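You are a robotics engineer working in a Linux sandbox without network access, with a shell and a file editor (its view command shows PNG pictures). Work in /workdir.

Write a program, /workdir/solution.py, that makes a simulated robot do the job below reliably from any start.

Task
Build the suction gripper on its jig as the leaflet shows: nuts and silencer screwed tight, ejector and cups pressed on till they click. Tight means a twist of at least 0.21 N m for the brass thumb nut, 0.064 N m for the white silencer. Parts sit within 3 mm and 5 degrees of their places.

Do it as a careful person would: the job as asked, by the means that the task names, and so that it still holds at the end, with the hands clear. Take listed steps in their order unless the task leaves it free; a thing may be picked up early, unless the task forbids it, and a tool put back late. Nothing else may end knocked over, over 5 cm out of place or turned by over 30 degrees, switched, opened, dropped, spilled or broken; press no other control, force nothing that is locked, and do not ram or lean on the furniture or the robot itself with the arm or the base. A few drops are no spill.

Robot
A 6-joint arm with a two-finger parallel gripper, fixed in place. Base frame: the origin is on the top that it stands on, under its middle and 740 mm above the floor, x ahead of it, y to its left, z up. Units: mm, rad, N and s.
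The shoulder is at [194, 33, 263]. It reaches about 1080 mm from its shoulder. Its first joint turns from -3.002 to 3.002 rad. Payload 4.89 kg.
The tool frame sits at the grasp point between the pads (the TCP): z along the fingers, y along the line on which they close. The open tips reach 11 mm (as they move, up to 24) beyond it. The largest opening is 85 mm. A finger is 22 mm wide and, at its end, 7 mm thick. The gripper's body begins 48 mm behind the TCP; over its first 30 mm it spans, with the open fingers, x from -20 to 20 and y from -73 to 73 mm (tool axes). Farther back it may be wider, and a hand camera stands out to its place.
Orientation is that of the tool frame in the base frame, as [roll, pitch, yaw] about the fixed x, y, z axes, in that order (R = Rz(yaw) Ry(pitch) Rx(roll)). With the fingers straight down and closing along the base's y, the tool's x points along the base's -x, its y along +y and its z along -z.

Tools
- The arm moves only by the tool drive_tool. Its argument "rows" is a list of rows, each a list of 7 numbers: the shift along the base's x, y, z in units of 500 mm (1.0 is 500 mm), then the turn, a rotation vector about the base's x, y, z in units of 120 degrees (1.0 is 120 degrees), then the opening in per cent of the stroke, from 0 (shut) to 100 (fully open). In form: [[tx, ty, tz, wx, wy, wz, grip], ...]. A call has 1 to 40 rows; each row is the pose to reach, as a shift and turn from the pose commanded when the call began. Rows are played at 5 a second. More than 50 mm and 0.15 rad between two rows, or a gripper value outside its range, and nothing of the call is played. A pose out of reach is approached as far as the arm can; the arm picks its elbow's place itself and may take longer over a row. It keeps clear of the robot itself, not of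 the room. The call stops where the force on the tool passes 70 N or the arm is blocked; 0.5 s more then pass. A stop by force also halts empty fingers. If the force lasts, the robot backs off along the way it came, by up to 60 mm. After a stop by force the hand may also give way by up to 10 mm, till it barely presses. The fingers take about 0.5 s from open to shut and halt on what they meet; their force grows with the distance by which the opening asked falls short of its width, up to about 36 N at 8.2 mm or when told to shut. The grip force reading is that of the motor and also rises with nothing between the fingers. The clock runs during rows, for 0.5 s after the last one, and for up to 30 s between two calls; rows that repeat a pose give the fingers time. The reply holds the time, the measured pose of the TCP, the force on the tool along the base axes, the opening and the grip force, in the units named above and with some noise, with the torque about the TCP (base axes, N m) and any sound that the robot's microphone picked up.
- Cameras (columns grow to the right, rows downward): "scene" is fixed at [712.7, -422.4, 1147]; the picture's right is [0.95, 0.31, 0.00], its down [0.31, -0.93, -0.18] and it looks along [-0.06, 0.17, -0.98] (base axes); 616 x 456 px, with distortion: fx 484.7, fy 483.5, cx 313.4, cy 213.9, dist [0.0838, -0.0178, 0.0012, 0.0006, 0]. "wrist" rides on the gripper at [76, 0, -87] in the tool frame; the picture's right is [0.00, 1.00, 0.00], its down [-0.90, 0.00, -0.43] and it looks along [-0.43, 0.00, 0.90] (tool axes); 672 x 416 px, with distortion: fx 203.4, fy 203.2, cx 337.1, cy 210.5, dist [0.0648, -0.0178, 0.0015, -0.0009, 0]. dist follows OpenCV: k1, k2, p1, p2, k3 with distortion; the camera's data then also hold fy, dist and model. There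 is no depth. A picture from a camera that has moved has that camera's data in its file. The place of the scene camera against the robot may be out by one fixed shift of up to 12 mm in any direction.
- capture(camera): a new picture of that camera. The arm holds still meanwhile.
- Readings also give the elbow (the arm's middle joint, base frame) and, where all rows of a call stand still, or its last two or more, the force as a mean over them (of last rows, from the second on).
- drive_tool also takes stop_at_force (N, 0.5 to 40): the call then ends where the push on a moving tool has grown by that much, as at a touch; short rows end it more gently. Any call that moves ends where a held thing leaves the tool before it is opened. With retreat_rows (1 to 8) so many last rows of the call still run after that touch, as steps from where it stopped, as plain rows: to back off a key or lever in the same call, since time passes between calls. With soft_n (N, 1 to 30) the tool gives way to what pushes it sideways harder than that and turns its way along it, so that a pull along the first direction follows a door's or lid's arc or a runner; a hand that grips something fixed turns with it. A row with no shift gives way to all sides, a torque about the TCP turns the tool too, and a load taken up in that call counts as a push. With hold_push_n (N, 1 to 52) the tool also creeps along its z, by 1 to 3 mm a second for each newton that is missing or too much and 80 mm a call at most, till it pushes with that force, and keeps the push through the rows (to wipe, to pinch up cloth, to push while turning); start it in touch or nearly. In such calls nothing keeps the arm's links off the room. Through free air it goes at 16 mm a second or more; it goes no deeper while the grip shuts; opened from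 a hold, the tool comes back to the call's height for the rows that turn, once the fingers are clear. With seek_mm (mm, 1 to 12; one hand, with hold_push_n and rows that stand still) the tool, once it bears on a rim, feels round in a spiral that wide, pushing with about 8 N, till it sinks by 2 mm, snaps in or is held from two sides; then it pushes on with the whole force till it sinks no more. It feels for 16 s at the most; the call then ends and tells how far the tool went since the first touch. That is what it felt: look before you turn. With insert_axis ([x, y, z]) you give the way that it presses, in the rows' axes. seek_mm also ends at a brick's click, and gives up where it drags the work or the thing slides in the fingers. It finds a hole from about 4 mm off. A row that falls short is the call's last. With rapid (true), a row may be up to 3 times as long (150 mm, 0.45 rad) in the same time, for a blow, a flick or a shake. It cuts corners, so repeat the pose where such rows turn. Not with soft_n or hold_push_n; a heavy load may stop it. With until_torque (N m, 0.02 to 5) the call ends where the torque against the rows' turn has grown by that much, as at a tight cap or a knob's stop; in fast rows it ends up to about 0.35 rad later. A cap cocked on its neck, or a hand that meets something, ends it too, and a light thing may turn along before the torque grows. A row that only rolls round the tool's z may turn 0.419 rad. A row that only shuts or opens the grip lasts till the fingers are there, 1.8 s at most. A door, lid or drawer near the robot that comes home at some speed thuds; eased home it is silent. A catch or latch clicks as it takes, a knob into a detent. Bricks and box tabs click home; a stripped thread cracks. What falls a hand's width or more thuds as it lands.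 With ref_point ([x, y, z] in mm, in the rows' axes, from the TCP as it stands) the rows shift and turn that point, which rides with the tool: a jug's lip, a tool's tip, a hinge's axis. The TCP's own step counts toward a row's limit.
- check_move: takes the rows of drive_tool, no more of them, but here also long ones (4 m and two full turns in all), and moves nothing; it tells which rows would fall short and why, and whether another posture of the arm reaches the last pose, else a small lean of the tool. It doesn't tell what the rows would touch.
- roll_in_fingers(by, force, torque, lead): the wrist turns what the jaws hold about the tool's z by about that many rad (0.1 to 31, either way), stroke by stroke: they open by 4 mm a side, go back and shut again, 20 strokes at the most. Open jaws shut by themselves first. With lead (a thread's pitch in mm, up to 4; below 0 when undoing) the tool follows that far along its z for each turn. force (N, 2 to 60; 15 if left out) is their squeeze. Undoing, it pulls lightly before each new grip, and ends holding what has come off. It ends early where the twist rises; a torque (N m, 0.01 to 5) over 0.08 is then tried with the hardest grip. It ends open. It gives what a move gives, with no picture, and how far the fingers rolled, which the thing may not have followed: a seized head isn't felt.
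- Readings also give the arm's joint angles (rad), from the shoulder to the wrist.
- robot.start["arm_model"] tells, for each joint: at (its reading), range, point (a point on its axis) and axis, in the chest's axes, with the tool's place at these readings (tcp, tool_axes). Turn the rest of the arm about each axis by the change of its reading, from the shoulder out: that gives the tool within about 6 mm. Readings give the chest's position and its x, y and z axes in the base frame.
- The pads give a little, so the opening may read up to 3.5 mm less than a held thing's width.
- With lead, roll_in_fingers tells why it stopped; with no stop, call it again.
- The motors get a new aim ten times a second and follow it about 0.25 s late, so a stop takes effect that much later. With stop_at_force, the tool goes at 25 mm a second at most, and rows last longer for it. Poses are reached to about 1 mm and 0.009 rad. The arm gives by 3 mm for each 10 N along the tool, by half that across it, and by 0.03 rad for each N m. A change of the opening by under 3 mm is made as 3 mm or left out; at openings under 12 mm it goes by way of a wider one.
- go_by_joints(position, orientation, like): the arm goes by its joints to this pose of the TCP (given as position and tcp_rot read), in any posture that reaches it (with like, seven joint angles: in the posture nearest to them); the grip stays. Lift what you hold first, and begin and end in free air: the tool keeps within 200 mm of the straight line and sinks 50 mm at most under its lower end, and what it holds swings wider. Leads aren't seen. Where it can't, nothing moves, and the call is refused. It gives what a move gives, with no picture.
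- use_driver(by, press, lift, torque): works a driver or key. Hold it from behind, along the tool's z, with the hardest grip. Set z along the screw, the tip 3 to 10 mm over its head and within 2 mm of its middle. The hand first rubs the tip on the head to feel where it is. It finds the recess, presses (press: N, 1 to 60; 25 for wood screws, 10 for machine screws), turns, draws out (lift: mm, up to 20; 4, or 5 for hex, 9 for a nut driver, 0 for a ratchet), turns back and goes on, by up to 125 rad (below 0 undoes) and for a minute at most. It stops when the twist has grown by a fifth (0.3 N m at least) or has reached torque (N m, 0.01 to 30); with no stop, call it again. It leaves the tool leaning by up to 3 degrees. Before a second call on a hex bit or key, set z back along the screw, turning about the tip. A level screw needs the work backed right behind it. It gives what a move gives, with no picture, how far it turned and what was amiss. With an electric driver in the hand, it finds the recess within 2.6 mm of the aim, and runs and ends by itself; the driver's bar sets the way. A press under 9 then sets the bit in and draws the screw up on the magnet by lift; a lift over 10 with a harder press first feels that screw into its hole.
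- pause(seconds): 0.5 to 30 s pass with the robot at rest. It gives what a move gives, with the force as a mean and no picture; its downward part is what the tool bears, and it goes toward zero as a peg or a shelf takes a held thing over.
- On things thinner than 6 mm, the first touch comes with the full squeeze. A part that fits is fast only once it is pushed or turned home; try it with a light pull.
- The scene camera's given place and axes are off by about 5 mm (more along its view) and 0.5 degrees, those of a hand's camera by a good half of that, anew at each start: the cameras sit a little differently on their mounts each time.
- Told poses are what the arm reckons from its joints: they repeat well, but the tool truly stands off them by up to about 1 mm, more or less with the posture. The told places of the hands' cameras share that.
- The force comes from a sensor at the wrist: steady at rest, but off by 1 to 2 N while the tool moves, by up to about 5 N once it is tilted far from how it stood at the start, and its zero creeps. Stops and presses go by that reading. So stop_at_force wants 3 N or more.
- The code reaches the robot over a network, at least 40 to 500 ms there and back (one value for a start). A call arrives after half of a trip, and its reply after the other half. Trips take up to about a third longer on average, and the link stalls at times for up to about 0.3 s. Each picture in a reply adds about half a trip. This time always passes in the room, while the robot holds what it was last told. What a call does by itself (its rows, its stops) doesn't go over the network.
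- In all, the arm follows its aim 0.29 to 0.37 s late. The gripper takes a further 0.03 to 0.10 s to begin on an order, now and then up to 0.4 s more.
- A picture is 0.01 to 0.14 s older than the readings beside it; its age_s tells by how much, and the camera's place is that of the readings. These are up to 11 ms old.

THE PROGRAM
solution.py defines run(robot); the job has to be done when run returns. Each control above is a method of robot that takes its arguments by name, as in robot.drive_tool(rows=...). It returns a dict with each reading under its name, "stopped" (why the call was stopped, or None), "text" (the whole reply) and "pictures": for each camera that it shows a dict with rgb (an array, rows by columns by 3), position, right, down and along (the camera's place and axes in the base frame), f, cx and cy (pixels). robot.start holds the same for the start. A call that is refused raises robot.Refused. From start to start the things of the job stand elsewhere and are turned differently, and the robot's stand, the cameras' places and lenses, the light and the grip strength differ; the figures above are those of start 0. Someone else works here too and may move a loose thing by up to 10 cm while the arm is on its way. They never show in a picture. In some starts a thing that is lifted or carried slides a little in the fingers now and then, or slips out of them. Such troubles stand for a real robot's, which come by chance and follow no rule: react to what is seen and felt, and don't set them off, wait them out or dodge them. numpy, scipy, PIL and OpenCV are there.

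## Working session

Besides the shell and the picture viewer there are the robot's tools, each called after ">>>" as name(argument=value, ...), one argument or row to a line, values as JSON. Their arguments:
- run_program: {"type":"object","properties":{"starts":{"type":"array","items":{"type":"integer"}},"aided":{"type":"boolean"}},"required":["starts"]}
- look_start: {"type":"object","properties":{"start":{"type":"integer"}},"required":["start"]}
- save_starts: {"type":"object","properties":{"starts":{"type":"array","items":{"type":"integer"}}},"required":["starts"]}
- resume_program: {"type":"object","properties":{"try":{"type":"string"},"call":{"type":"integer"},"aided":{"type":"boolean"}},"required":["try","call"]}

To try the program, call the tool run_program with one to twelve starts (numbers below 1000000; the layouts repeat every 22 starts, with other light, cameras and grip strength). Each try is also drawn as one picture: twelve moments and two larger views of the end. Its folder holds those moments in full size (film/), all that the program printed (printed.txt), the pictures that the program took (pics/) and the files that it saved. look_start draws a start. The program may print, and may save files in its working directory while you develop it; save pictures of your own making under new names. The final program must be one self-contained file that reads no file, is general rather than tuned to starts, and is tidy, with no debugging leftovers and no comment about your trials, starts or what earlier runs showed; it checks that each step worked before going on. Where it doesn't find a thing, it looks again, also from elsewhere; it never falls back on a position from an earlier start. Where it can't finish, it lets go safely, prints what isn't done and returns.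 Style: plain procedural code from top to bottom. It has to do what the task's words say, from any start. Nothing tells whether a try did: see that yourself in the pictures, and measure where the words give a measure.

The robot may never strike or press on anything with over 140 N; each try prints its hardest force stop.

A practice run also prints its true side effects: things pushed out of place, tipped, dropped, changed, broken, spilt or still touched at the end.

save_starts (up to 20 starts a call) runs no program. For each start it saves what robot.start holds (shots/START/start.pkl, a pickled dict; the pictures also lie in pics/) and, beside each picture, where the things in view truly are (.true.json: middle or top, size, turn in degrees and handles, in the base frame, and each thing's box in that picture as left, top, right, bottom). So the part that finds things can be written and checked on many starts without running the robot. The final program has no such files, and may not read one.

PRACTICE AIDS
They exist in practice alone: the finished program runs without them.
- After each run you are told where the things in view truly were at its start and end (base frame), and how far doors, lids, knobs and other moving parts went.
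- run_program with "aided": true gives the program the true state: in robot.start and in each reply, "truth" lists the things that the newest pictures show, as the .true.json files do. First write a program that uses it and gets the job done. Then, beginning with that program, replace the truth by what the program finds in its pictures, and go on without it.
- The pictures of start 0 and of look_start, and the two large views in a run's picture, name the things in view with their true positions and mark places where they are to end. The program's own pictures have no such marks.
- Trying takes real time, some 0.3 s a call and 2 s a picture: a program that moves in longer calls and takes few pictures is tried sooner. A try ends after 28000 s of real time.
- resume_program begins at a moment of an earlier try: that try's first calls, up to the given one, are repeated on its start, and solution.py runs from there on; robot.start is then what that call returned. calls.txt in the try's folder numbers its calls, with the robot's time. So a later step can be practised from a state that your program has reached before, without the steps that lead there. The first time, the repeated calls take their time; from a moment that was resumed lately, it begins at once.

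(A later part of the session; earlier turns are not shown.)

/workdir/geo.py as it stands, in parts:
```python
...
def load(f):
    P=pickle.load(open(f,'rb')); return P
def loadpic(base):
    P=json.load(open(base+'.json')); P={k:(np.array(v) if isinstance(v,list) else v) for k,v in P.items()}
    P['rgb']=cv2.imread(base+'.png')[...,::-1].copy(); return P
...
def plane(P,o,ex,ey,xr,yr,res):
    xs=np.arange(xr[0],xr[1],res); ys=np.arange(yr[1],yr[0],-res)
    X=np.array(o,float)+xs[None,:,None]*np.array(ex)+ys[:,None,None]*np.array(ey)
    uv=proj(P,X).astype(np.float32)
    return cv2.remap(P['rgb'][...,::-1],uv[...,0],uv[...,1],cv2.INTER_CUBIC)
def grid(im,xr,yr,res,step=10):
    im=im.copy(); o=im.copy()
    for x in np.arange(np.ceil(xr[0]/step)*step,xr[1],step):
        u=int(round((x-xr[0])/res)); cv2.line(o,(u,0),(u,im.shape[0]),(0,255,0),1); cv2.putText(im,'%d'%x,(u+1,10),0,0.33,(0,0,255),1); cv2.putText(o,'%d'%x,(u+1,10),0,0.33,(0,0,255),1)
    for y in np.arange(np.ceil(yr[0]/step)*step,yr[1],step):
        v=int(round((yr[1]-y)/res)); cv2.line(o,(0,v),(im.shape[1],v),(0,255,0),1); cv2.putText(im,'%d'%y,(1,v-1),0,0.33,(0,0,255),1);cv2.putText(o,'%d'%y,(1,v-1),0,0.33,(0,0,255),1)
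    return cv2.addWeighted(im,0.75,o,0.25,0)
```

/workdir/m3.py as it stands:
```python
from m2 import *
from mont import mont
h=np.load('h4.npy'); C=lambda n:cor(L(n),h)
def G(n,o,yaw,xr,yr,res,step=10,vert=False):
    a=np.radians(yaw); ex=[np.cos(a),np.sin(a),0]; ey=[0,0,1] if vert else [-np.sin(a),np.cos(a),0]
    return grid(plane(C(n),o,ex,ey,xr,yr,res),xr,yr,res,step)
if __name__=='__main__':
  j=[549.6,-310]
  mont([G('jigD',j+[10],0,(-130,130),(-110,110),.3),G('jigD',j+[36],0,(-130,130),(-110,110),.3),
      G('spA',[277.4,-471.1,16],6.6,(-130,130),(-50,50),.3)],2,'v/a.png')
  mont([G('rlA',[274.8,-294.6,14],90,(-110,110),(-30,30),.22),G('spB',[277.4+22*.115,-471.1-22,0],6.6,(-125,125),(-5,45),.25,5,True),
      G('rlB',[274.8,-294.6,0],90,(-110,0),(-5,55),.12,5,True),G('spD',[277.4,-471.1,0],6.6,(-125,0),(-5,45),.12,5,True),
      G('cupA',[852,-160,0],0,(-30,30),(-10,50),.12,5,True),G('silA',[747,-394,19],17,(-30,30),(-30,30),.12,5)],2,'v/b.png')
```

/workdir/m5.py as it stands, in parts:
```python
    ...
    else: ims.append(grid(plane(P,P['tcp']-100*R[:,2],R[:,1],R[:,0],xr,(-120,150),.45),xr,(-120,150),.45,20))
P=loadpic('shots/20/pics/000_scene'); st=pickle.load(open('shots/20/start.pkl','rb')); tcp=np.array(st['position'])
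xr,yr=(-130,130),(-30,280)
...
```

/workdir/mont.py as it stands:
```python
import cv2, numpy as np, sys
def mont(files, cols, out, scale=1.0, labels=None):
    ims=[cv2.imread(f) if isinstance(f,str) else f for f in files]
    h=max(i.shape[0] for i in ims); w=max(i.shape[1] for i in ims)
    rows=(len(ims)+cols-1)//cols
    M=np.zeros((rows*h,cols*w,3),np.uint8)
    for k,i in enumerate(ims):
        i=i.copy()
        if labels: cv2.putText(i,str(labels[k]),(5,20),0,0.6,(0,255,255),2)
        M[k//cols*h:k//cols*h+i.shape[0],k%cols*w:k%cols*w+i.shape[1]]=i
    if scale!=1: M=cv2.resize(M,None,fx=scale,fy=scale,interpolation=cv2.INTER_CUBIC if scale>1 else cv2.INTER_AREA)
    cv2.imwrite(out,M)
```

View /workdir/v/a.png

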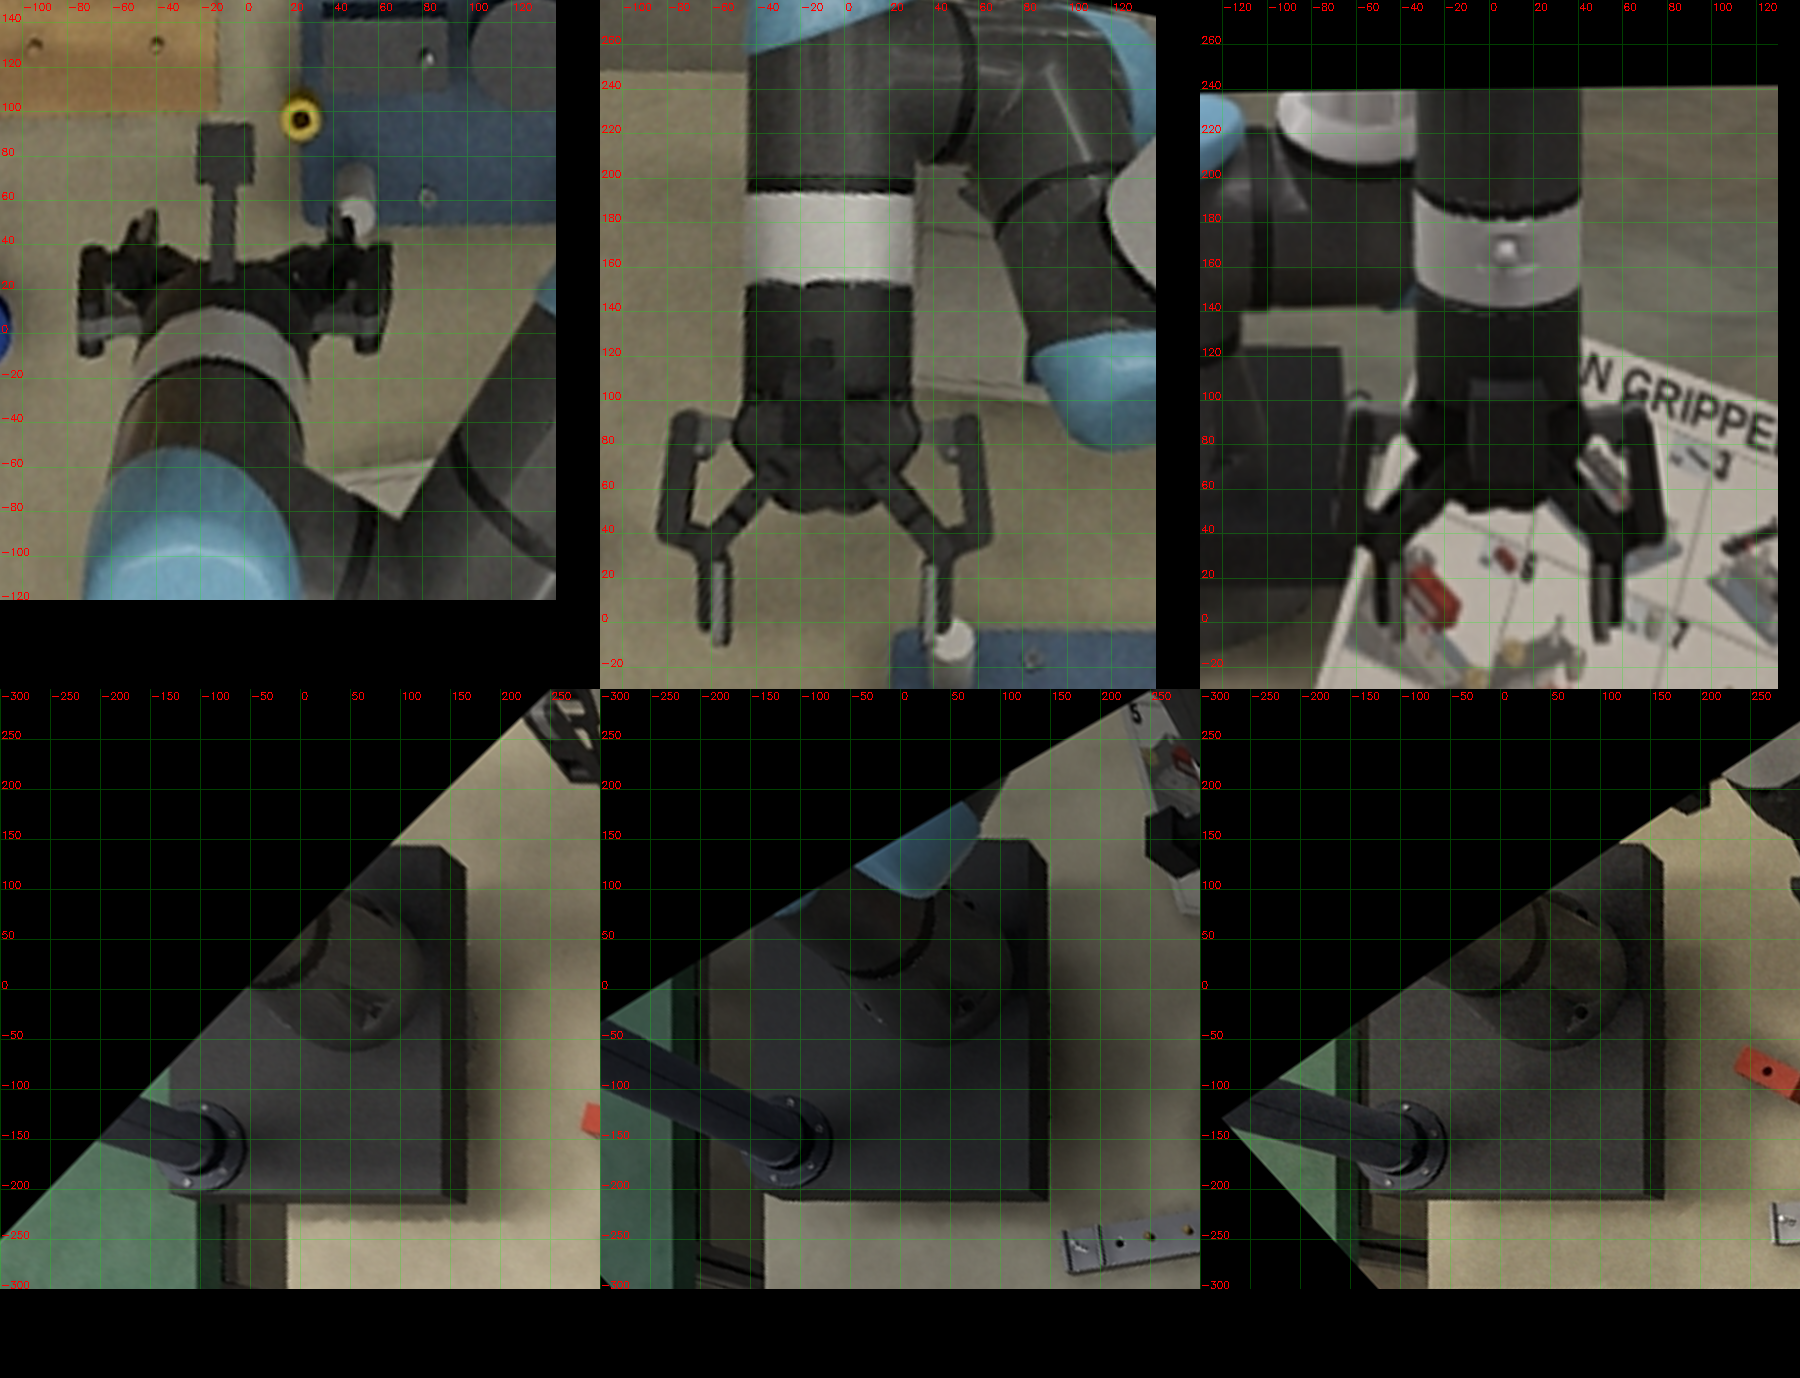

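View /workdir/v/b.png

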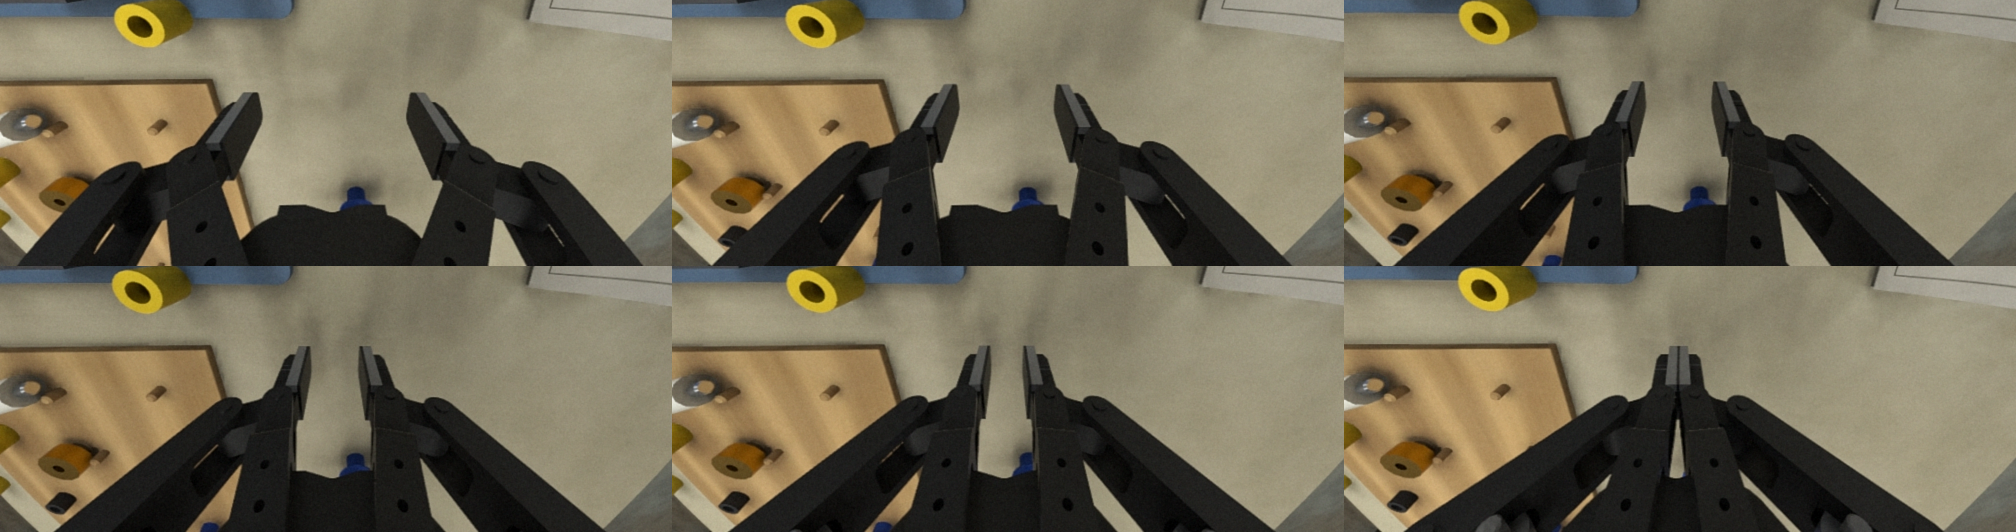

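```bash
cd /workdir; cat > m6.py <<'E'
from geo import *
from mont import mont
import glob
fs=sorted(glob.glob('runs/005_start4/pics/*_scene.png')); print(fs)
ims=[]
for f in fs:
    P=loadpic(f[:-4]); xr,yr=(200,760),(-220,0)
    ims.append(grid(plane(P,[0,0,0],[1,0,0],[0,1,0],xr,yr,1.2),xr,yr,1.2,50))
mont(ims,4,'v/a.png',labels=[f[-13:-10] for f in fs])
E
python3 m6.py
```

```text
['runs/005_start4/pics/000_scene.png', 'runs/005_start4/pics/063_scene.png', 'runs/005_start4/pics/065_scene.png', 'runs/005_start4/pics/067_scene.png', 'runs/005_start4/pics/069_scene.png', 'runs/005_start4/pics/071_scene.png', 'runs/005_start4/pics/073_scene.png', 'runs/005_start4/pics/075_scene.png', 'runs/005_start4/pics/077_scene.png', 'runs/005_start4/pics/079_scene.png', 'runs/005_start4/pics/081_scene.png', 'runs/005_start4/pics/083_scene.png', 'runs/005_start4/pics/085_scene.png']
```

View /workdir/v/a.png

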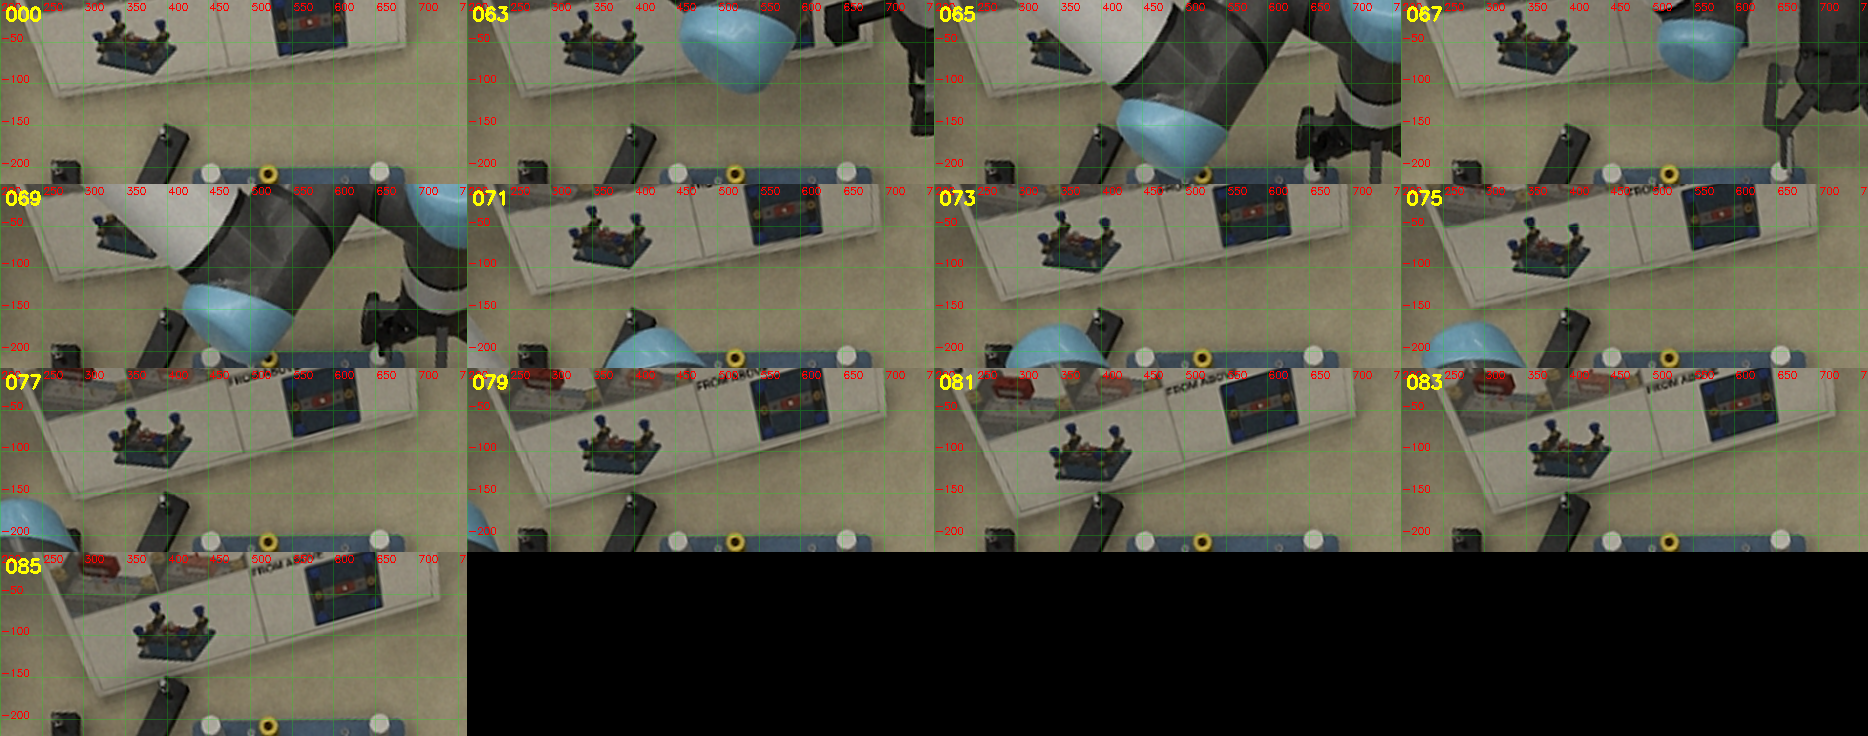

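```bash
mkdir -p /workdir/src; cd /workdir; cat > m7.py <<'E'
from m3 import *
j=[549.6,-310]
ims=[G('brd',[840,-400,8],0,(-160,160),(-130,130),.4,20)]
for s in (2,12):
    P=loadpic(f'shots/{s}/pics/000_scene')
    c,yaw={2:([930,-100],-3),12:([745,-350],-7)}[s]
    a=np.radians(yaw); xr,yr=(-160,160),(-130,130)
    ims.append(grid(plane(P,c+[8],[np.cos(a),np.sin(a),0],[-np.sin(a),np.cos(a),0],xr,yr,.4),xr,yr,.4,20))
ims.append(np.concatenate([np.concatenate([G('spC',[524.3,-366.3,10],0,(-24,24),(-8,28),.12,4,True),G('nutB',[820,-397,8],0,(-24,24),(-8,28),.12,4,True)],1),
  np.concatenate([G('nutA',[820,-397,24],0,(-24,24),(-18,18),.12,4),G('nutB',[800,-450,30],0,(-24,24),(-18,18),.12,4)],1)],0))
mont(ims,2,'v/a.png')
E
python3 m7.py
```

```text
(no output)
```

View /workdir/v/a.png

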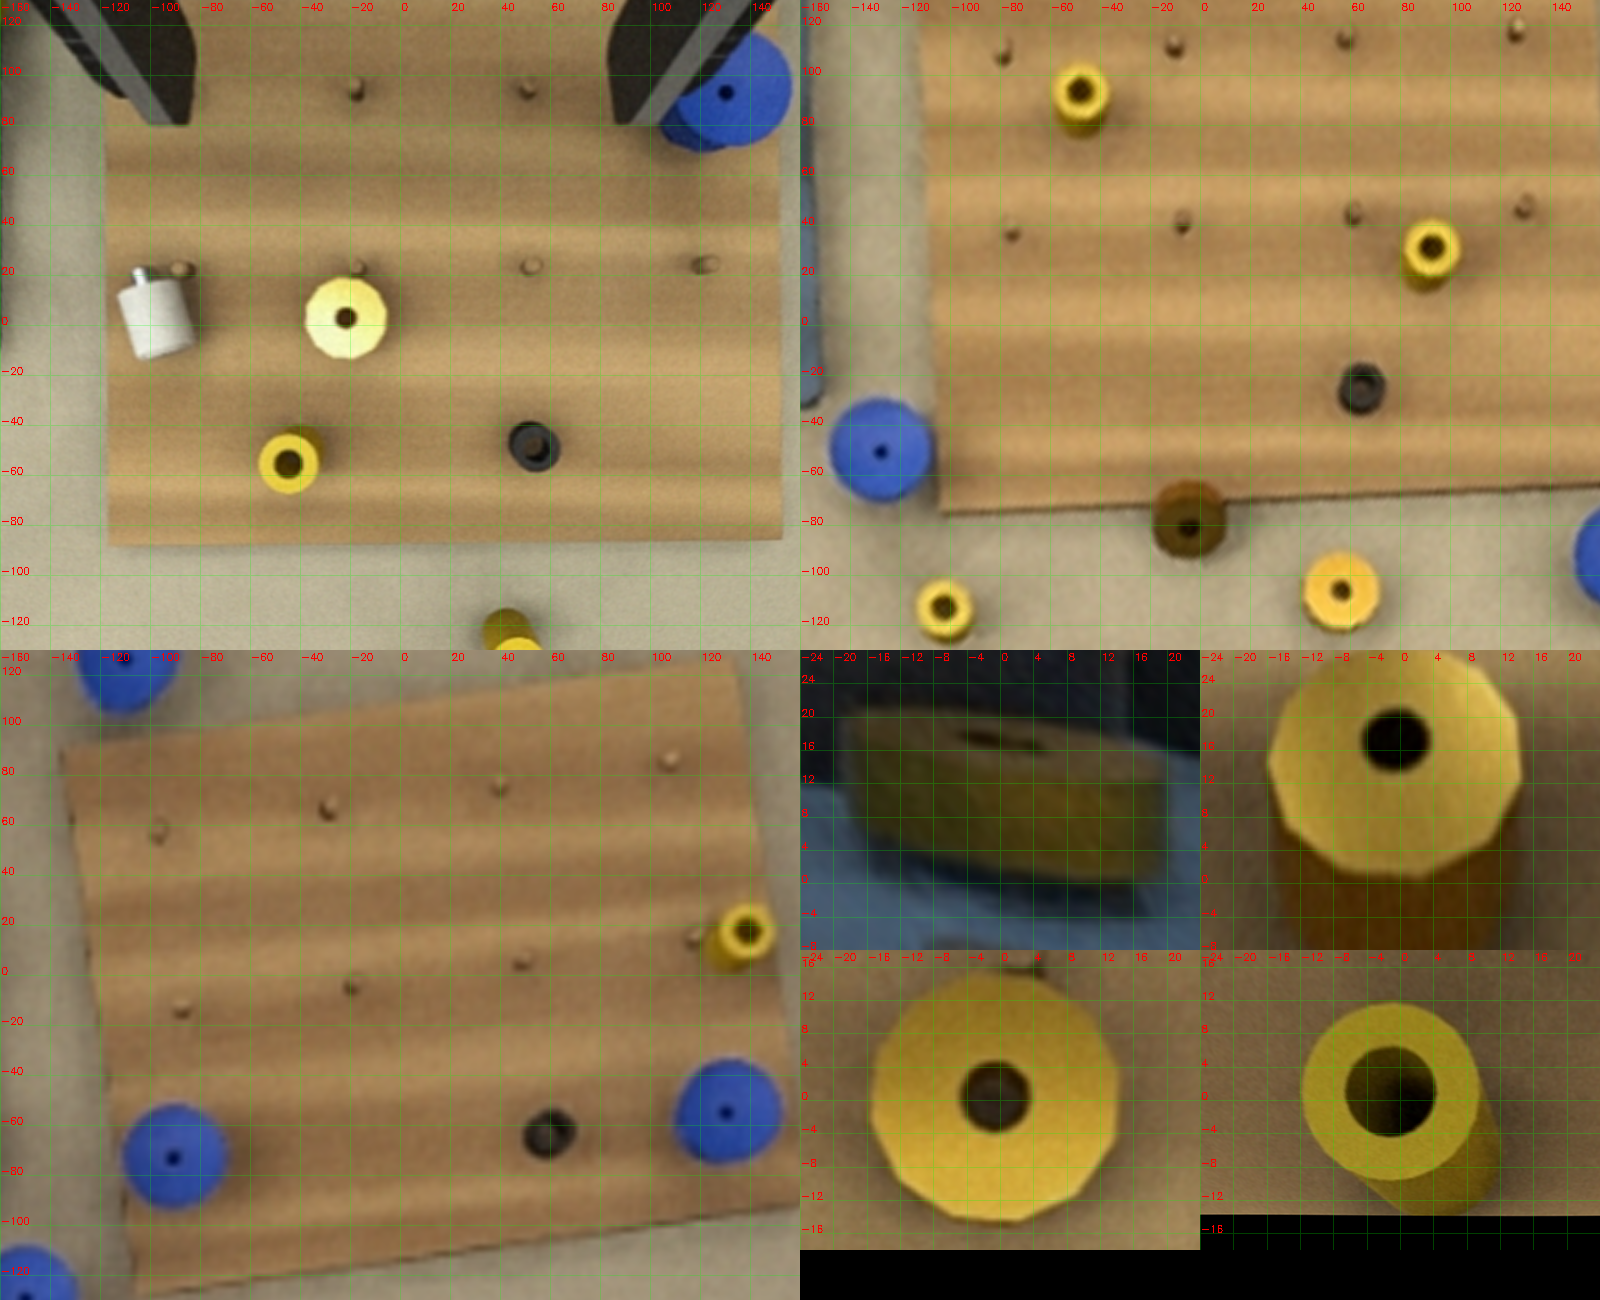

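```bash
cd /workdir; cat > src/a_shapes.py <<'E'
"""Builds the suction gripper on its jig.

Lengths are in mm and poses are 4x4 matrices. Every part is found by fitting the edges of its shape to
the hand camera's pictures, picked with a grip that is checked against the room, measured again in the
fingers, and then set, pressed or screwed into its place.
"""
import cv2
import numpy as np
from scipy.spatial.transform import Rotation

UP = np.array([0.0, 0.0, 1.0])
W = {}  # all that is known about the robot and the bench in this run


# ---------------------------------------------------------------- geometry

def unit(v):
    return np.asarray(v, float) / (np.linalg.norm(v, axis=-1, keepdims=True) + 1e-12)


def turn(vector):
    return Rotation.from_rotvec(vector).as_matrix()


def turn_of(matrix):
    return Rotation.from_matrix(matrix).as_rotvec()


def frame(origin=(0, 0, 0), axes=None):
    pose = np.eye(4)
    pose[:3, 3] = origin
    if axes is not None:
        pose[:3, :3] = axes
    return pose


def flat(x, y, z=0.0, yaw=0.0):
    return frame((x, y, z), turn(yaw * UP))


def inverse(pose):
    return frame(-pose[:3, :3].T @ pose[:3, 3], pose[:3, :3].T)


def apply(pose, points):
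    return np.asarray(points, float) @ pose[:3, :3].T + pose[:3, 3]


def shifted(pose, by):
    return frame(pose[:3, 3] + by, pose[:3, :3])


def turned(pose, vector, pivot):
    spin = turn(vector)
    return frame(pivot + spin @ (pose[:3, 3] - pivot), spin @ pose[:3, :3])


def yaw_of(pose):
    return np.arctan2(pose[1, 0], pose[0, 0])


def heading(yaw):
    return np.array([np.cos(yaw), np.sin(yaw), 0.0])


def angle_between(a, b):
    return float(np.arccos(np.clip(unit(a) @ unit(b), -1, 1)))


def swing(a, b):
    """The shortest turn that takes direction a to direction b."""
    axis = np.cross(a, b)
    if np.linalg.norm(axis) < 1e-9:
        axis = np.cross(a, [0.6, 0.8, 0.0])
    return unit(axis) * angle_between(a, b)


def tool_axes(yaw, lean=0.0):
    """Fingers down, the camera's side toward yaw; a positive lean points the fingers to that side."""
    x = np.cos(lean) * heading(yaw) + np.sin(lean) * UP
    z = np.sin(lean) * heading(yaw) - np.cos(lean) * UP
    return np.stack([x, np.cross(z, x), z], 1)


# ---------------------------------------------------------------- shapes

def shape(boxes=(), rounds=(), holes=(), lines=(), step=1.0):
    """Boxes are (x, y, low, high, half x, half y), upright cylinders (x, y, low, high, radius).

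    Holes (x, y, z, radius) and lines (from, to) only add edges.
    """
    boxes, rounds = np.array(boxes, float).reshape(-1, 6), np.array(rounds, float).reshape(-1, 5)
    lines, circles = list(lines), list(holes)
    for x, y, low, high, hx, hy in boxes:
        corners = [(x - hx, y - hy), (x + hx, y - hy), (x + hx, y + hy), (x - hx, y + hy)]
        for a, b in zip(corners, corners[1:] + corners[:1]):
            lines += [((*a, low), (*b, low)), ((*a, high), (*b, high)), ((*a, low), (*a, high))]
    for x, y, low, high, r in rounds:
        circles += [(x, y, low, r), (x, y, high, r)] if high - low > 2.5 else [(x, y, (low + high) / 2, r + 0.2)]
    points, tangents = [np.zeros((0, 3))], [np.zeros((0, 3))]
    for a, b in np.array(lines, float):
        count = max(1, int(np.linalg.norm(b - a) / step))
        points.append(a + (b - a) * ((np.arange(count) + 0.5) / count)[:, None])
        tangents.append(np.tile(unit(b - a), (count, 1)))
    for x, y, z, r in circles:
        t = np.linspace(0, 2 * np.pi, max(8, int(2 * np.pi * r / step)), endpoint=False)
        points.append(np.stack([x + r * np.cos(t), y + r * np.sin(t), z + 0 * t], 1))
        tangents.append(np.stack([-np.sin(t), np.cos(t), 0 * t], 1))
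    low = np.concatenate([np.c_[boxes[:, :2] - boxes[:, 4:], boxes[:, 2]], np.c_[rounds[:, :2] - rounds[:, 4:], rounds[:, 2]]])
    high = np.concatenate([np.c_[boxes[:, :2] + boxes[:, 4:], boxes[:, 3]], np.c_[rounds[:, :2] + rounds[:, 4:], rounds[:, 3]]])
    return {'boxes': boxes, 'rounds': rounds, 'points': np.concatenate(points), 'tangents': np.concatenate(tangents),
            'step': step, 'middle': (low.min(0) + high.max(0)) / 2, 'half': (high.max(0) - low.min(0)) / 2}


BOTH = (-1, 1)
JIG = shape(boxes=[(0, 0, 0, 10, 125, 105)] + [(78 * s, 0, 10, 40, 34, 20) for s in BOTH],
            rounds=[(0, 0, 10, 40, 31.5)] + [(56 * s, 0, 40, 50, 4) for s in BOTH]
            + [(95 * s, 80 * t, 10, 56, 11) for s in BOTH for t in BOTH]
            + [(55 * s, 88 * t, 10, 13, 5) for s in BOTH for t in BOTH])
BOARD = shape(boxes=[(0, 0, 0, 8, 135, 110)],
              rounds=[(x, y, 8, 16, 3) for x in (-105, -35, 35, 105) for y in (0, 70)] + [(35, -70, 8, 16, 9.5)])
SHAPES = {
    'spine': shape(boxes=[(0, 0, 0, 16, 120, 22)] + [(x * s, 0, 16, 21, 2.6, 22) for x in (76.4, 113.6) for s in BOTH],
                   rounds=[(95 * s, 0, 16, 39, 4) for s in BOTH] + [(21 * s, 0, 16, 26, 4) for s in BOTH],
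                   holes=[(56 * s, 0, 16, 4.5) for s in BOTH]),
    'rail': shape(boxes=[(0, 0, 0, 14, 100, 15)],
                  rounds=[(80 * s, 0, 14, 35, 4.9) for s in BOTH] + [(80 * s, 0, 35, 45.5, 3.9) for s in BOTH],
                  holes=[(0, 0, 14, 4.7)]),
    'ejector': shape(boxes=[(0, 0, 0, 26, 34, 15)], holes=[(0, 0, 26, 5), (-21, 0, 0, 4.3), (21, 0, 0, 4.3)]),
    'nut': shape(rounds=[(0, 0, 0, 5, 9), (0, 0, 5, 16, 14.8)], holes=[(0, 0, 16, 4.2), (0, 0, 0, 4.2)]),
    'silencer': shape(rounds=[(0, 0, 0, 8, 4.6), (0, 0, 8, 33.3, 11)]),
    'sleeve': shape(rounds=[(0, 0, 0, 22, 10.5)], holes=[(0, 0, 22, 5.5), (0, 0, 0, 5.5)]),
    'cup': shape(rounds=[(0, 0, 0, 14, 8.7), (0, 0, 14, 16, 16.1), (0, 0, 23, 25, 16.1), (0, 0, 31.5, 34, 19.8)],
                 holes=[(0, 0, 34, 3), (0, 0, 0, 4)]),
}


def tip_reach(opening):
    """How far the finger tips stand out beyond the tool's point at this opening."""
    return np.sqrt(57.15 ** 2 - (opening / 2 - 6) ** 2) - 32.8


def hand_shape(opening):
    tip, pad = tip_reach(opening), opening / 2
    boxes = [(0, 0, -80, -48, 20, 40), (80, 0, -118, -90, 18, 14), (50, 0, -126, -104, 20, 7)]
    for s in BOTH:
        outer = max(pad + 31, 66)
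        boxes += [(0, s * (pad + 3.7), tip - 38, tip, 11, 3.7), (0, s * (pad + 10), tip - 46, tip - 5.5, 8, 3.5),
                  (0, s * (pad + 15), tip - 58, tip - 43, 17, 16), (0, s * (outer + 8) / 2, -98, tip - 58, 19.5, (outer - 8) / 2)]
    return shape(boxes, [(0, 0, -200, -78, 38)], step=5.0)


def distance(form, points):
    """The signed distance of points, given in the shape's own frame, from the shape."""
    p = points[..., None, :]
    best = np.full(points.shape[:-1], 1e6)
    for rows in (form['boxes'], form['rounds']):
        if len(rows):
            side = p[..., :2] - rows[:, :2]
            side = np.abs(side) - rows[:, 4:] if rows.shape[1] == 6 else np.linalg.norm(side, axis=-1, keepdims=True) - rows[:, 4:]
            out = np.concatenate([side, np.maximum(rows[:, 2] - p[..., 2], p[..., 2] - rows[:, 3])[..., None]], -1)
            best = np.minimum(best, (np.linalg.norm(np.maximum(out, 0), axis=-1) + np.minimum(out.max(-1), 0)).min(-1))
    return best


def hidden(form, points, eye, grow=-0.2):
    """Whether the shape lies between each point and the eye, all in the shape's own frame."""
    p, d = points[:, None, :], (eye - points)[:, None, :] + 1e-7
    hit = np.zeros(len(points), bool)
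    for rows in (form['boxes'], form['rounds']):
        if not len(rows):
            continue
        a, b = (rows[:, 2] - grow - p[..., 2]) / d[..., 2], (rows[:, 3] + grow - p[..., 2]) / d[..., 2]
        first, last = np.maximum(np.minimum(a, b), 0), np.minimum(np.maximum(a, b), 1)
        side, size = p[..., :2] - rows[:, :2], rows[:, 4:] + grow
        if rows.shape[1] == 6:
            a, b = (-size - side) / d[..., :2], (size - side) / d[..., :2]
            enter, leave = np.minimum(a, b).max(-1), np.maximum(a, b).min(-1)
        else:
            dd = (d[..., :2] ** 2).sum(-1)
            near = -(side * d[..., :2]).sum(-1) / dd
            room = near ** 2 - ((side ** 2).sum(-1) - size[:, 0] ** 2) / dd
            half = np.sign(room) * np.sqrt(np.abs(room))
            enter, leave = near - half, near + half
        hit |= (np.maximum(first, enter) < np.minimum(last, leave)).any(1)
    return hit


def outline(form, eye, spacing):
    """Points and tangents of the edges that the eye sees, about one for each spacing, in the shape's frame."""
    points, tangents = [form['points']], [form['tangents']]
    for x, y, low, high, r in form['rounds']:
        side = np.array([eye[0] - x, eye[1] - y])
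        far = np.linalg.norm(side)
        if far > 1.5 * r and high - low > 2.5:
            z = np.arange(low + 0.5, high, form['step'])
            for s in BOTH:
                rim = (x, y) + r * heading(np.arctan2(side[1], side[0]) + s * np.arccos(r / far))[:2]
                points.append(np.c_[np.tile(rim, (len(z), 1)), z])
                tangents.append(np.tile(UP, (len(z), 1)))
    every = max(1, int(round(spacing / form['step'])))
    points, tangents = np.concatenate(points)[::every], np.concatenate(tangents)[::every]
    seen = ~hidden(form, points, eye)
    return points[seen], tangents[seen]


E
cat > src/c_fit.py <<'E'
# ---------------------------------------------------------------- pictures and edge fitting

def make_view(picture, tool=None, opening=85.0):
    """A picture with its camera; with the tool's pose given, it is one of the hand camera."""
    axes = np.stack([picture['right'], picture['down'], picture['along']], 1)
    rgb = np.asarray(picture['rgb'], np.float32)
    return {'image': cv2.GaussianBlur(rgb, (0, 0), 0.7), 'told': frame(picture['position'], turn(turn_of(axes))),
            'focal': np.array([picture['f'], picture.get('fy', picture['f'])]),
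            'centre': np.array([picture['cx'], picture['cy']]), 'dist': np.array(picture.get('dist', np.zeros(5)), float),
            'tool': tool, 'hand': None if tool is None else hand_shape(opening)}


def camera(view):
    return view['told'] if view['tool'] is None else view['told'] @ W['eye']


def project(view, points):
    c = apply(inverse(camera(view)), points)
    xy = np.clip(c[..., :2] / np.maximum(c[..., 2:], 1e-3), -2.0, 2.0)
    x, y = xy[..., 0], xy[..., 1]
    k1, k2, p1, p2, k3 = view['dist']
    r = np.minimum(x * x + y * y, 3.6)
    gain = 1 + r * (k1 + r * (k2 + r * k3))
    pixels = np.stack([x * gain + 2 * p1 * x * y + p2 * (r + 2 * x * x), y * gain + p1 * (r + 2 * y * y) + 2 * p2 * x * y], -1)
    return np.where((c[..., 2:] > 20) & (r[..., None] < 3.6), pixels * view['focal'] + view['centre'], -99.0)


def rays(view, pixels):
    bent = (np.asarray(pixels, float) - view['centre']) / view['focal']
    k1, k2, p1, p2, k3 = view['dist']
    x, y = bent[..., 0], bent[..., 1]
    for _ in range(8):
        r = np.minimum(x * x + y * y, 3.6)
        gain = 1 + r * (k1 + r * (k2 + r * k3))
        x, y = ((bent[..., 0] - 2 * p1 * x * y - p2 * (r + 2 * x * x)) / gain,
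                (bent[..., 1] - p1 * (r + 2 * y * y) - 2 * p2 * x * y) / gain)
    return unit(np.stack([x, y, np.ones_like(x)], -1) @ camera(view)[:3, :3].T)


def at_height(view, pixels, z):
    eye, d = camera(view)[:3, 3], rays(view, pixels)
    return eye + d * ((z - eye[2]) / np.minimum(d[..., 2:], -1e-3))


def in_picture(view, pixels, margin=3):
    rows, columns = view['image'].shape[:2]
    return (pixels >= margin).all(-1) & (pixels < (columns - 1 - margin, rows - 1 - margin)).all(-1)


def covered(view, points, others=()):
    """Whether the hand or one of the other (shape, pose) pairs hides each point."""
    eye = camera(view)[:3, 3]
    out = np.zeros(len(points), bool)
    for form, pose in list(others) + ([] if view['tool'] is None else [(view['hand'], view['tool'])]):
        back = inverse(pose)
        out |= hidden(form, apply(back, points), apply(back, eye), 0.8 if form is view['hand'] else -0.5)
    return out


def seen_edges(form, pose, view, others=(), pixels_apart=2.0):
    """The shape's visible edge points: in the base frame, in the picture, and their normals there."""
    eye = apply(inverse(pose), camera(view)[:3, 3])
    spacing = pixels_apart * np.linalg.norm(eye - form['middle']) / view['focal'][0]
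    points, tangents = outline(form, eye, spacing)
    ahead, points = apply(pose, points + 0.2 * tangents), apply(pose, points)
    pixels = project(view, points)
    along = unit(project(view, ahead) - pixels)
    keep = in_picture(view, pixels) & ~covered(view, points, others)
    return points[keep], pixels[keep], np.stack([-along[keep, 1], along[keep, 0]], 1)


def sample(image, pixels):
    maps = np.ascontiguousarray(pixels, np.float32)
    return cv2.remap(image, maps, None, cv2.INTER_LINEAR, borderMode=cv2.BORDER_REPLICATE)


def find_edges(view, pixels, normals, spread):
    """For each point the offset along its normal to the likeliest edge, and that edge's strength from 0 to 1."""
    offsets = np.arange(-np.ceil(2 * spread) - 1.5, np.ceil(2 * spread) + 1.6, 0.5)
    line = pixels[:, None] + offsets[:, None] * normals[:, None]
    aside = np.stack([-normals[:, 1], normals[:, 0]], 1)[:, None]
    colour = sum(sample(view['image'], line + k * aside) for k in (-1, 0, 1)) / 3
    slope = np.linalg.norm(colour[:, 2:] - colour[:, :-2], axis=2)
    left, mid, right = slope[:, :-2], slope[:, 1:-1], slope[:, 2:]
    strength = np.where((mid >= left) & (mid > right), mid ** 2 / (mid ** 2 + 6.0 ** 2), 0)
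    best = np.argmax(strength * (1 + 0.1 * np.log1p(mid)) * np.exp(-0.5 * (offsets[2:-2] / (spread + 0.5)) ** 2), 1)
    pick = np.arange(len(pixels)), best
    fine = 0.25 * (left[pick] - right[pick]) / np.minimum(left[pick] - 2 * mid[pick] + right[pick], -1e-6)
    return offsets[2:-2][best] + np.clip(fine, -0.3, 0.3), strength[pick]


def edge_terms(form, pose, view, others, spread):
    """Edge points, their pixel offsets, weights, and how many pixels each moves for a mm along each base axis."""
    points, pixels, normals = seen_edges(form, pose, view, others)
    if not len(points):
        return points, np.zeros(0), np.zeros(0), points
    offset, strength = find_edges(view, pixels, normals, spread)
    rate = np.stack([((project(view, points + 0.1 * e) - pixels) * normals).sum(1) / 0.1 for e in np.eye(3)], 1)
    return points, offset, strength / (1 + (offset / spread) ** 2) ** 2, np.clip(rate, -10, 10)


LYING = (50, 50, 0.3, 0.002, 0.002, 1)  # how freely a fit may shift and turn a thing: along, then about x, y, z
STANDING = (50, 50, 0.3, 0.002, 0.002, 0.002)
LOOSE = (30, 30, 30, 0.6, 0.6, 0.6)
COARSE, FINE = (4, 4, 3, 2, 2, 1.3, 1, 0.8, 0.8), (2, 1.5, 1, 0.8, 0.8)


def fit(form, pose, views, freedom, others=(), spreads=COARSE, axes=np.eye(3)):
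    """Draws the shape's edges onto those of the pictures. Gives the pose and the share of edges that match."""
    total, share = np.zeros(6), 0.0
    for spread in spreads:
        pivot = apply(pose, form['middle'])
        points, offset, weight, rate = map(np.concatenate, zip(*[edge_terms(form, pose, v, others, spread) for v in views]))
        if len(points) < 10:
            return pose, 0.0
        share = float(weight.mean())
        rows = np.c_[rate @ axes, np.cross(points - pivot, rate) @ axes]
        weight = weight / max(spread, 1.0) ** 2
        stiff = 1 / np.square(freedom)
        step = np.linalg.solve(rows.T @ (rows * weight[:, None]) + np.diag(stiff), rows.T @ (weight * offset) - stiff * total)
        total += step
        pose = shifted(turned(pose, axes @ step[3:], pivot), axes @ step[:3])
    return pose, share


def calibrate(jig, views):
    """Finds the jig's pose and, with it, how the hand camera truly sits on its mount."""
    total = np.zeros(12)
    stiff = 1 / np.square([50, 50, 0.5, 0.001, 0.001, 1, 3, 3, 3, 0.01, 0.01, 0.01])
    for spread in (6, 6, 4, 4, 3, 2, 2, 1.3, 1, 0.8, 0.8):
        normal, right, shares = np.diag(stiff), -stiff * total, []
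        for view in views:
            points, offset, weight, rate = edge_terms(JIG, jig, view, (), spread)
            eye = camera(view)
            rows = np.c_[rate, np.cross(points - jig[:3, 3], rate),
                         -rate @ eye[:3, :3], -np.cross(points - eye[:3, 3], rate) @ eye[:3, :3]]
            shares.append(weight.mean() if len(weight) else 0.0)
            weight = 0.2 * weight / max(spread, 1.0) ** 2
            normal, right = normal + rows.T @ (rows * weight[:, None]), right + rows.T @ (weight * offset)
        step = np.linalg.solve(normal, right)
        total += step
        jig = shifted(turned(jig, step[3:6], jig[:3, 3]), step[:3])
        W['eye'] = W['eye'] @ frame(step[6:9], turn(step[9:]))
    return jig, min(shares)


E
cat > dv.py <<'E'
import pickle, json, glob, sys, time
from mont import mont
for _f in sorted(glob.glob('/workdir/src/[a-y]_*.py')): exec(compile(open(_f).read(),_f,'exec'),globals())
W['eye']=np.eye(4)
np.set_printoptions(suppress=True,precision=2,linewidth=170)
def pk(f):
    P=pickle.load(open(f,'rb')); return make_view(P,frame(P['tcp'],P['R']),P['w'])
def overlay(view,items,others=(),zoom=3,box=None,pad=15):
    E=[seen_edges(f,p,view,others)[1] for f,p in items]; A=np.concatenate(E+[np.zeros((0,2))])
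    if box is None:
        if len(A)==0: return np.zeros((50,50,3),np.uint8)
        box=np.r_[np.maximum(A.min(0)-pad,0),A.max(0)+pad].astype(int)
    im=view['image'][box[1]:box[3],box[0]:box[2],::-1].clip(0,255).astype(np.uint8)
    if zoom>20: zoom=zoom/max(im.shape[:2])
    im=cv2.resize(im,None,fx=zoom,fy=zoom,interpolation=cv2.INTER_CUBIC)
    for k,e in enumerate(E):
      for u in e: cv2.circle(im,tuple(np.round(((u-box[:2]+.5)*zoom-.5)*8).astype(int)),6,[(0,255,0),(255,0,255),(0,255,255)][k%3],-1,cv2.LINE_AA,3)
    return im
def pp(T): return f"{T[:3,3].round(2)} yaw {np.degrees(yaw_of(T)):.2f} ax {T[:3,2].round(3)}"
E
cat > t1.py <<'E'
from dv import *
V={n.split('/')[-1][:-4]:pk(n) for n in glob.glob('runs/004_start4/*.pkl')}
t=time.time()
jig,s=calibrate(flat(552,-307,0,0.02),[V['jig'+k] for k in 'ADE']); print(pp(jig),s,W['eye'][:3,3],turn_of(W['eye'][:3,:3])*100,time.time()-t)
W['eye']=np.eye(4)
jig,s=calibrate(flat(552,-307,0,0.02),[V['jig'+k] for k in 'ABCDEF']); print(pp(jig),s,W['eye'][:3,3],turn_of(W['eye'][:3,:3])*100,time.time()-t)
for k in 'ABCDEF': T,s=fit(JIG,jig,[V['jig'+k]],LYING); print(k,pp(T),s)
ims=[overlay(V['jigD'],[(JIG,jig)],zoom=600),overlay(V['jigE'],[(JIG,jig)],zoom=600)]
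for kind,T0,names in (('spine',flat(279,-470,0,.11),['spA','spB','spD']),('rail',flat(276,-294,0,1.58),['rlA','rlB','ejA']),('ejector',flat(211,-331,0,2.1),['ejA','ejB','ejC','rlA']),
   ('nut',flat(821,-396,8),['nutA','nutB','silA']),('sleeve',flat(801,-451,8),['nutA','nutB','brd']),('cup',flat(853,-161,0),['cupA','cupB']),
   ('silencer',frame([747,-394,19],turn(swing(UP,heading(np.radians(-73)))))@frame([0,0,-17]),['silA','nutA','nutB'])):
    t=time.time(); T,s=fit(SHAPES[kind],T0,[V[n] for n in names],LOOSE); print(kind,pp(T),round(s,2),time.time()-t)
    for n in names: T1,s=fit(SHAPES[kind],T,[V[n]],(30,30,30,.002,.002,.1)); print('    ',n,pp(T1),round(s,2))
    ims+=[overlay(V[n],[(SHAPES[kind],T)],zoom=600 if kind in('spine','rail') else 300) for n in names[:2]]
mont(ims[:6],3,'v/a.png'); mont(ims[6:],5,'v/b.png')
E
python3 t1.py
```

```text
[ 549.41 -310.07    0.67] yaw 0.05 ax [ 0. -0.  1.] 0.6421398899798092 [1.37 1.12 1.74] [-0.18  0.3  -0.44] 0.3378303050994873
[ 549.4  -309.99    0.67] yaw 0.05 ax [ 0. -0.  1.] 0.5724951937969198 [1.35 1.17 1.73] [-0.19  0.35 -0.46] 0.9642057418823242
A [ 549.5  -309.98    0.75] yaw 0.12 ax [0. 0. 1.] 0.646349804046591
B [ 549.38 -309.96    0.48] yaw 0.02 ax [0. 0. 1.] 0.6322625130124373
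C [ 549.33 -310.03    0.79] yaw 0.05 ax [ 0. -0.  1.] 0.5867316668269762
D [ 549.32 -310.04    0.81] yaw 0.07 ax [ 0. -0.  1.] 0.6732088533313854
E [ 549.36 -309.93    0.68] yaw 0.04 ax [ 0. -0.  1.] 0.6663794298167409
F [ 549.64 -309.8     0.6 ] yaw -0.02 ax [-0. -0.  1.] 0.6885724896489868
spine [ 277.65 -471.38    0.64] yaw 6.65 ax [-0. -0.  1.] 0.51 0.24210143089294434
     spA [ 277.27 -471.49    1.53] yaw 6.65 ax [ 0. -0.  1.] 0.63
     spB [ 277.41 -471.41    0.57] yaw 6.58 ax [-0. -0.  1.] 0.53
     spD [ 277.55 -471.11    0.48] yaw 6.62 ax [-0. -0.  1.] 0.5
rail [ 274.67 -294.98    0.1 ] yaw 90.05 ax [ 0. -0.  1.] 0.63 0.09975433349609375
     rlA [ 274.5  -295.07    0.28] yaw 90.08 ax [ 0. -0.  1.] 0.64
     rlB [ 275.08 -295.     -0.27] yaw 90.24 ax [ 0. -0.  1.] 0.69
     ejA [ 274.84 -294.92   -0.  ] yaw 89.96 ax [ 0. -0.  1.] 0.65
ejector [ 209.76 -329.49    0.52] yaw 120.11 ax [-0.01 -0.01  1.  ] 0.67 0.06746864318847656
     ejA [ 209.86 -329.2    -0.35] yaw 120.19 ax [-0.01 -0.01  1.  ] 0.74
     ejB [ 210.32 -329.05   -0.04] yaw 120.23 ax [-0.01 -0.01  1.  ] 0.78
     ejC [ 209.21 -329.85    0.11] yaw 120.11 ax [-0. -0.  1.] 0.81
     rlA [ 209.46 -329.72   -0.28] yaw 120.17 ax [-0.01 -0.    1.  ] 0.81
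nut [ 819.32 -397.21    8.85] yaw -1.28 ax [0.   0.01 1.  ] 0.7 0.0373690128326416
     nutA [ 819.26 -397.11    8.12] yaw -1.27 ax [0.   0.01 1.  ] 0.79
     nutB [ 819.41 -397.13    8.85] yaw -1.19 ax [0.   0.01 1.  ] 0.71
     silA [ 819.8  -397.08    7.93] yaw -1.23 ax [0.   0.01 1.  ] 0.7
sleeve [ 799.03 -449.78    8.45] yaw -2.16 ax [0. 0. 1.] 0.67 0.029545307159423828
     nutA [ 798.97 -449.85    8.07] yaw -2.11 ax [0. 0. 1.] 0.67
     nutB [ 799.04 -449.79    8.52] yaw -2.33 ax [0. 0. 1.] 0.71
     brd [ 798.74 -450.61    5.86] yaw -2.13 ax [0. 0. 1.] 0.68
cup [ 851.82 -159.72    0.68] yaw -0.04 ax [-0.    0.01  1.  ] 0.68 0.026140213012695312
     cupA [ 851.81 -159.73    0.68] yaw -0.08 ax [-0.    0.01  1.  ] 0.61
     cupB [ 851.82 -159.72    0.76] yaw -0.08 ax [-0.    0.01  1.  ] 0.82
silencer [ 741.45 -378.39   19.46] yaw 17.51 ax [ 0.31 -0.95  0.03] 0.42 0.0372772216796875
     silA [ 741.49 -376.99   15.1 ] yaw 16.67 ax [ 0.29 -0.95  0.03] 0.69
     nutA [ 739.57 -377.64   16.89] yaw 17.78 ax [ 0.31 -0.95  0.03] 0.56
     nutB [ 739.91 -376.06   17.87] yaw 17.30 ax [ 0.3  -0.95  0.03] 0.61
```

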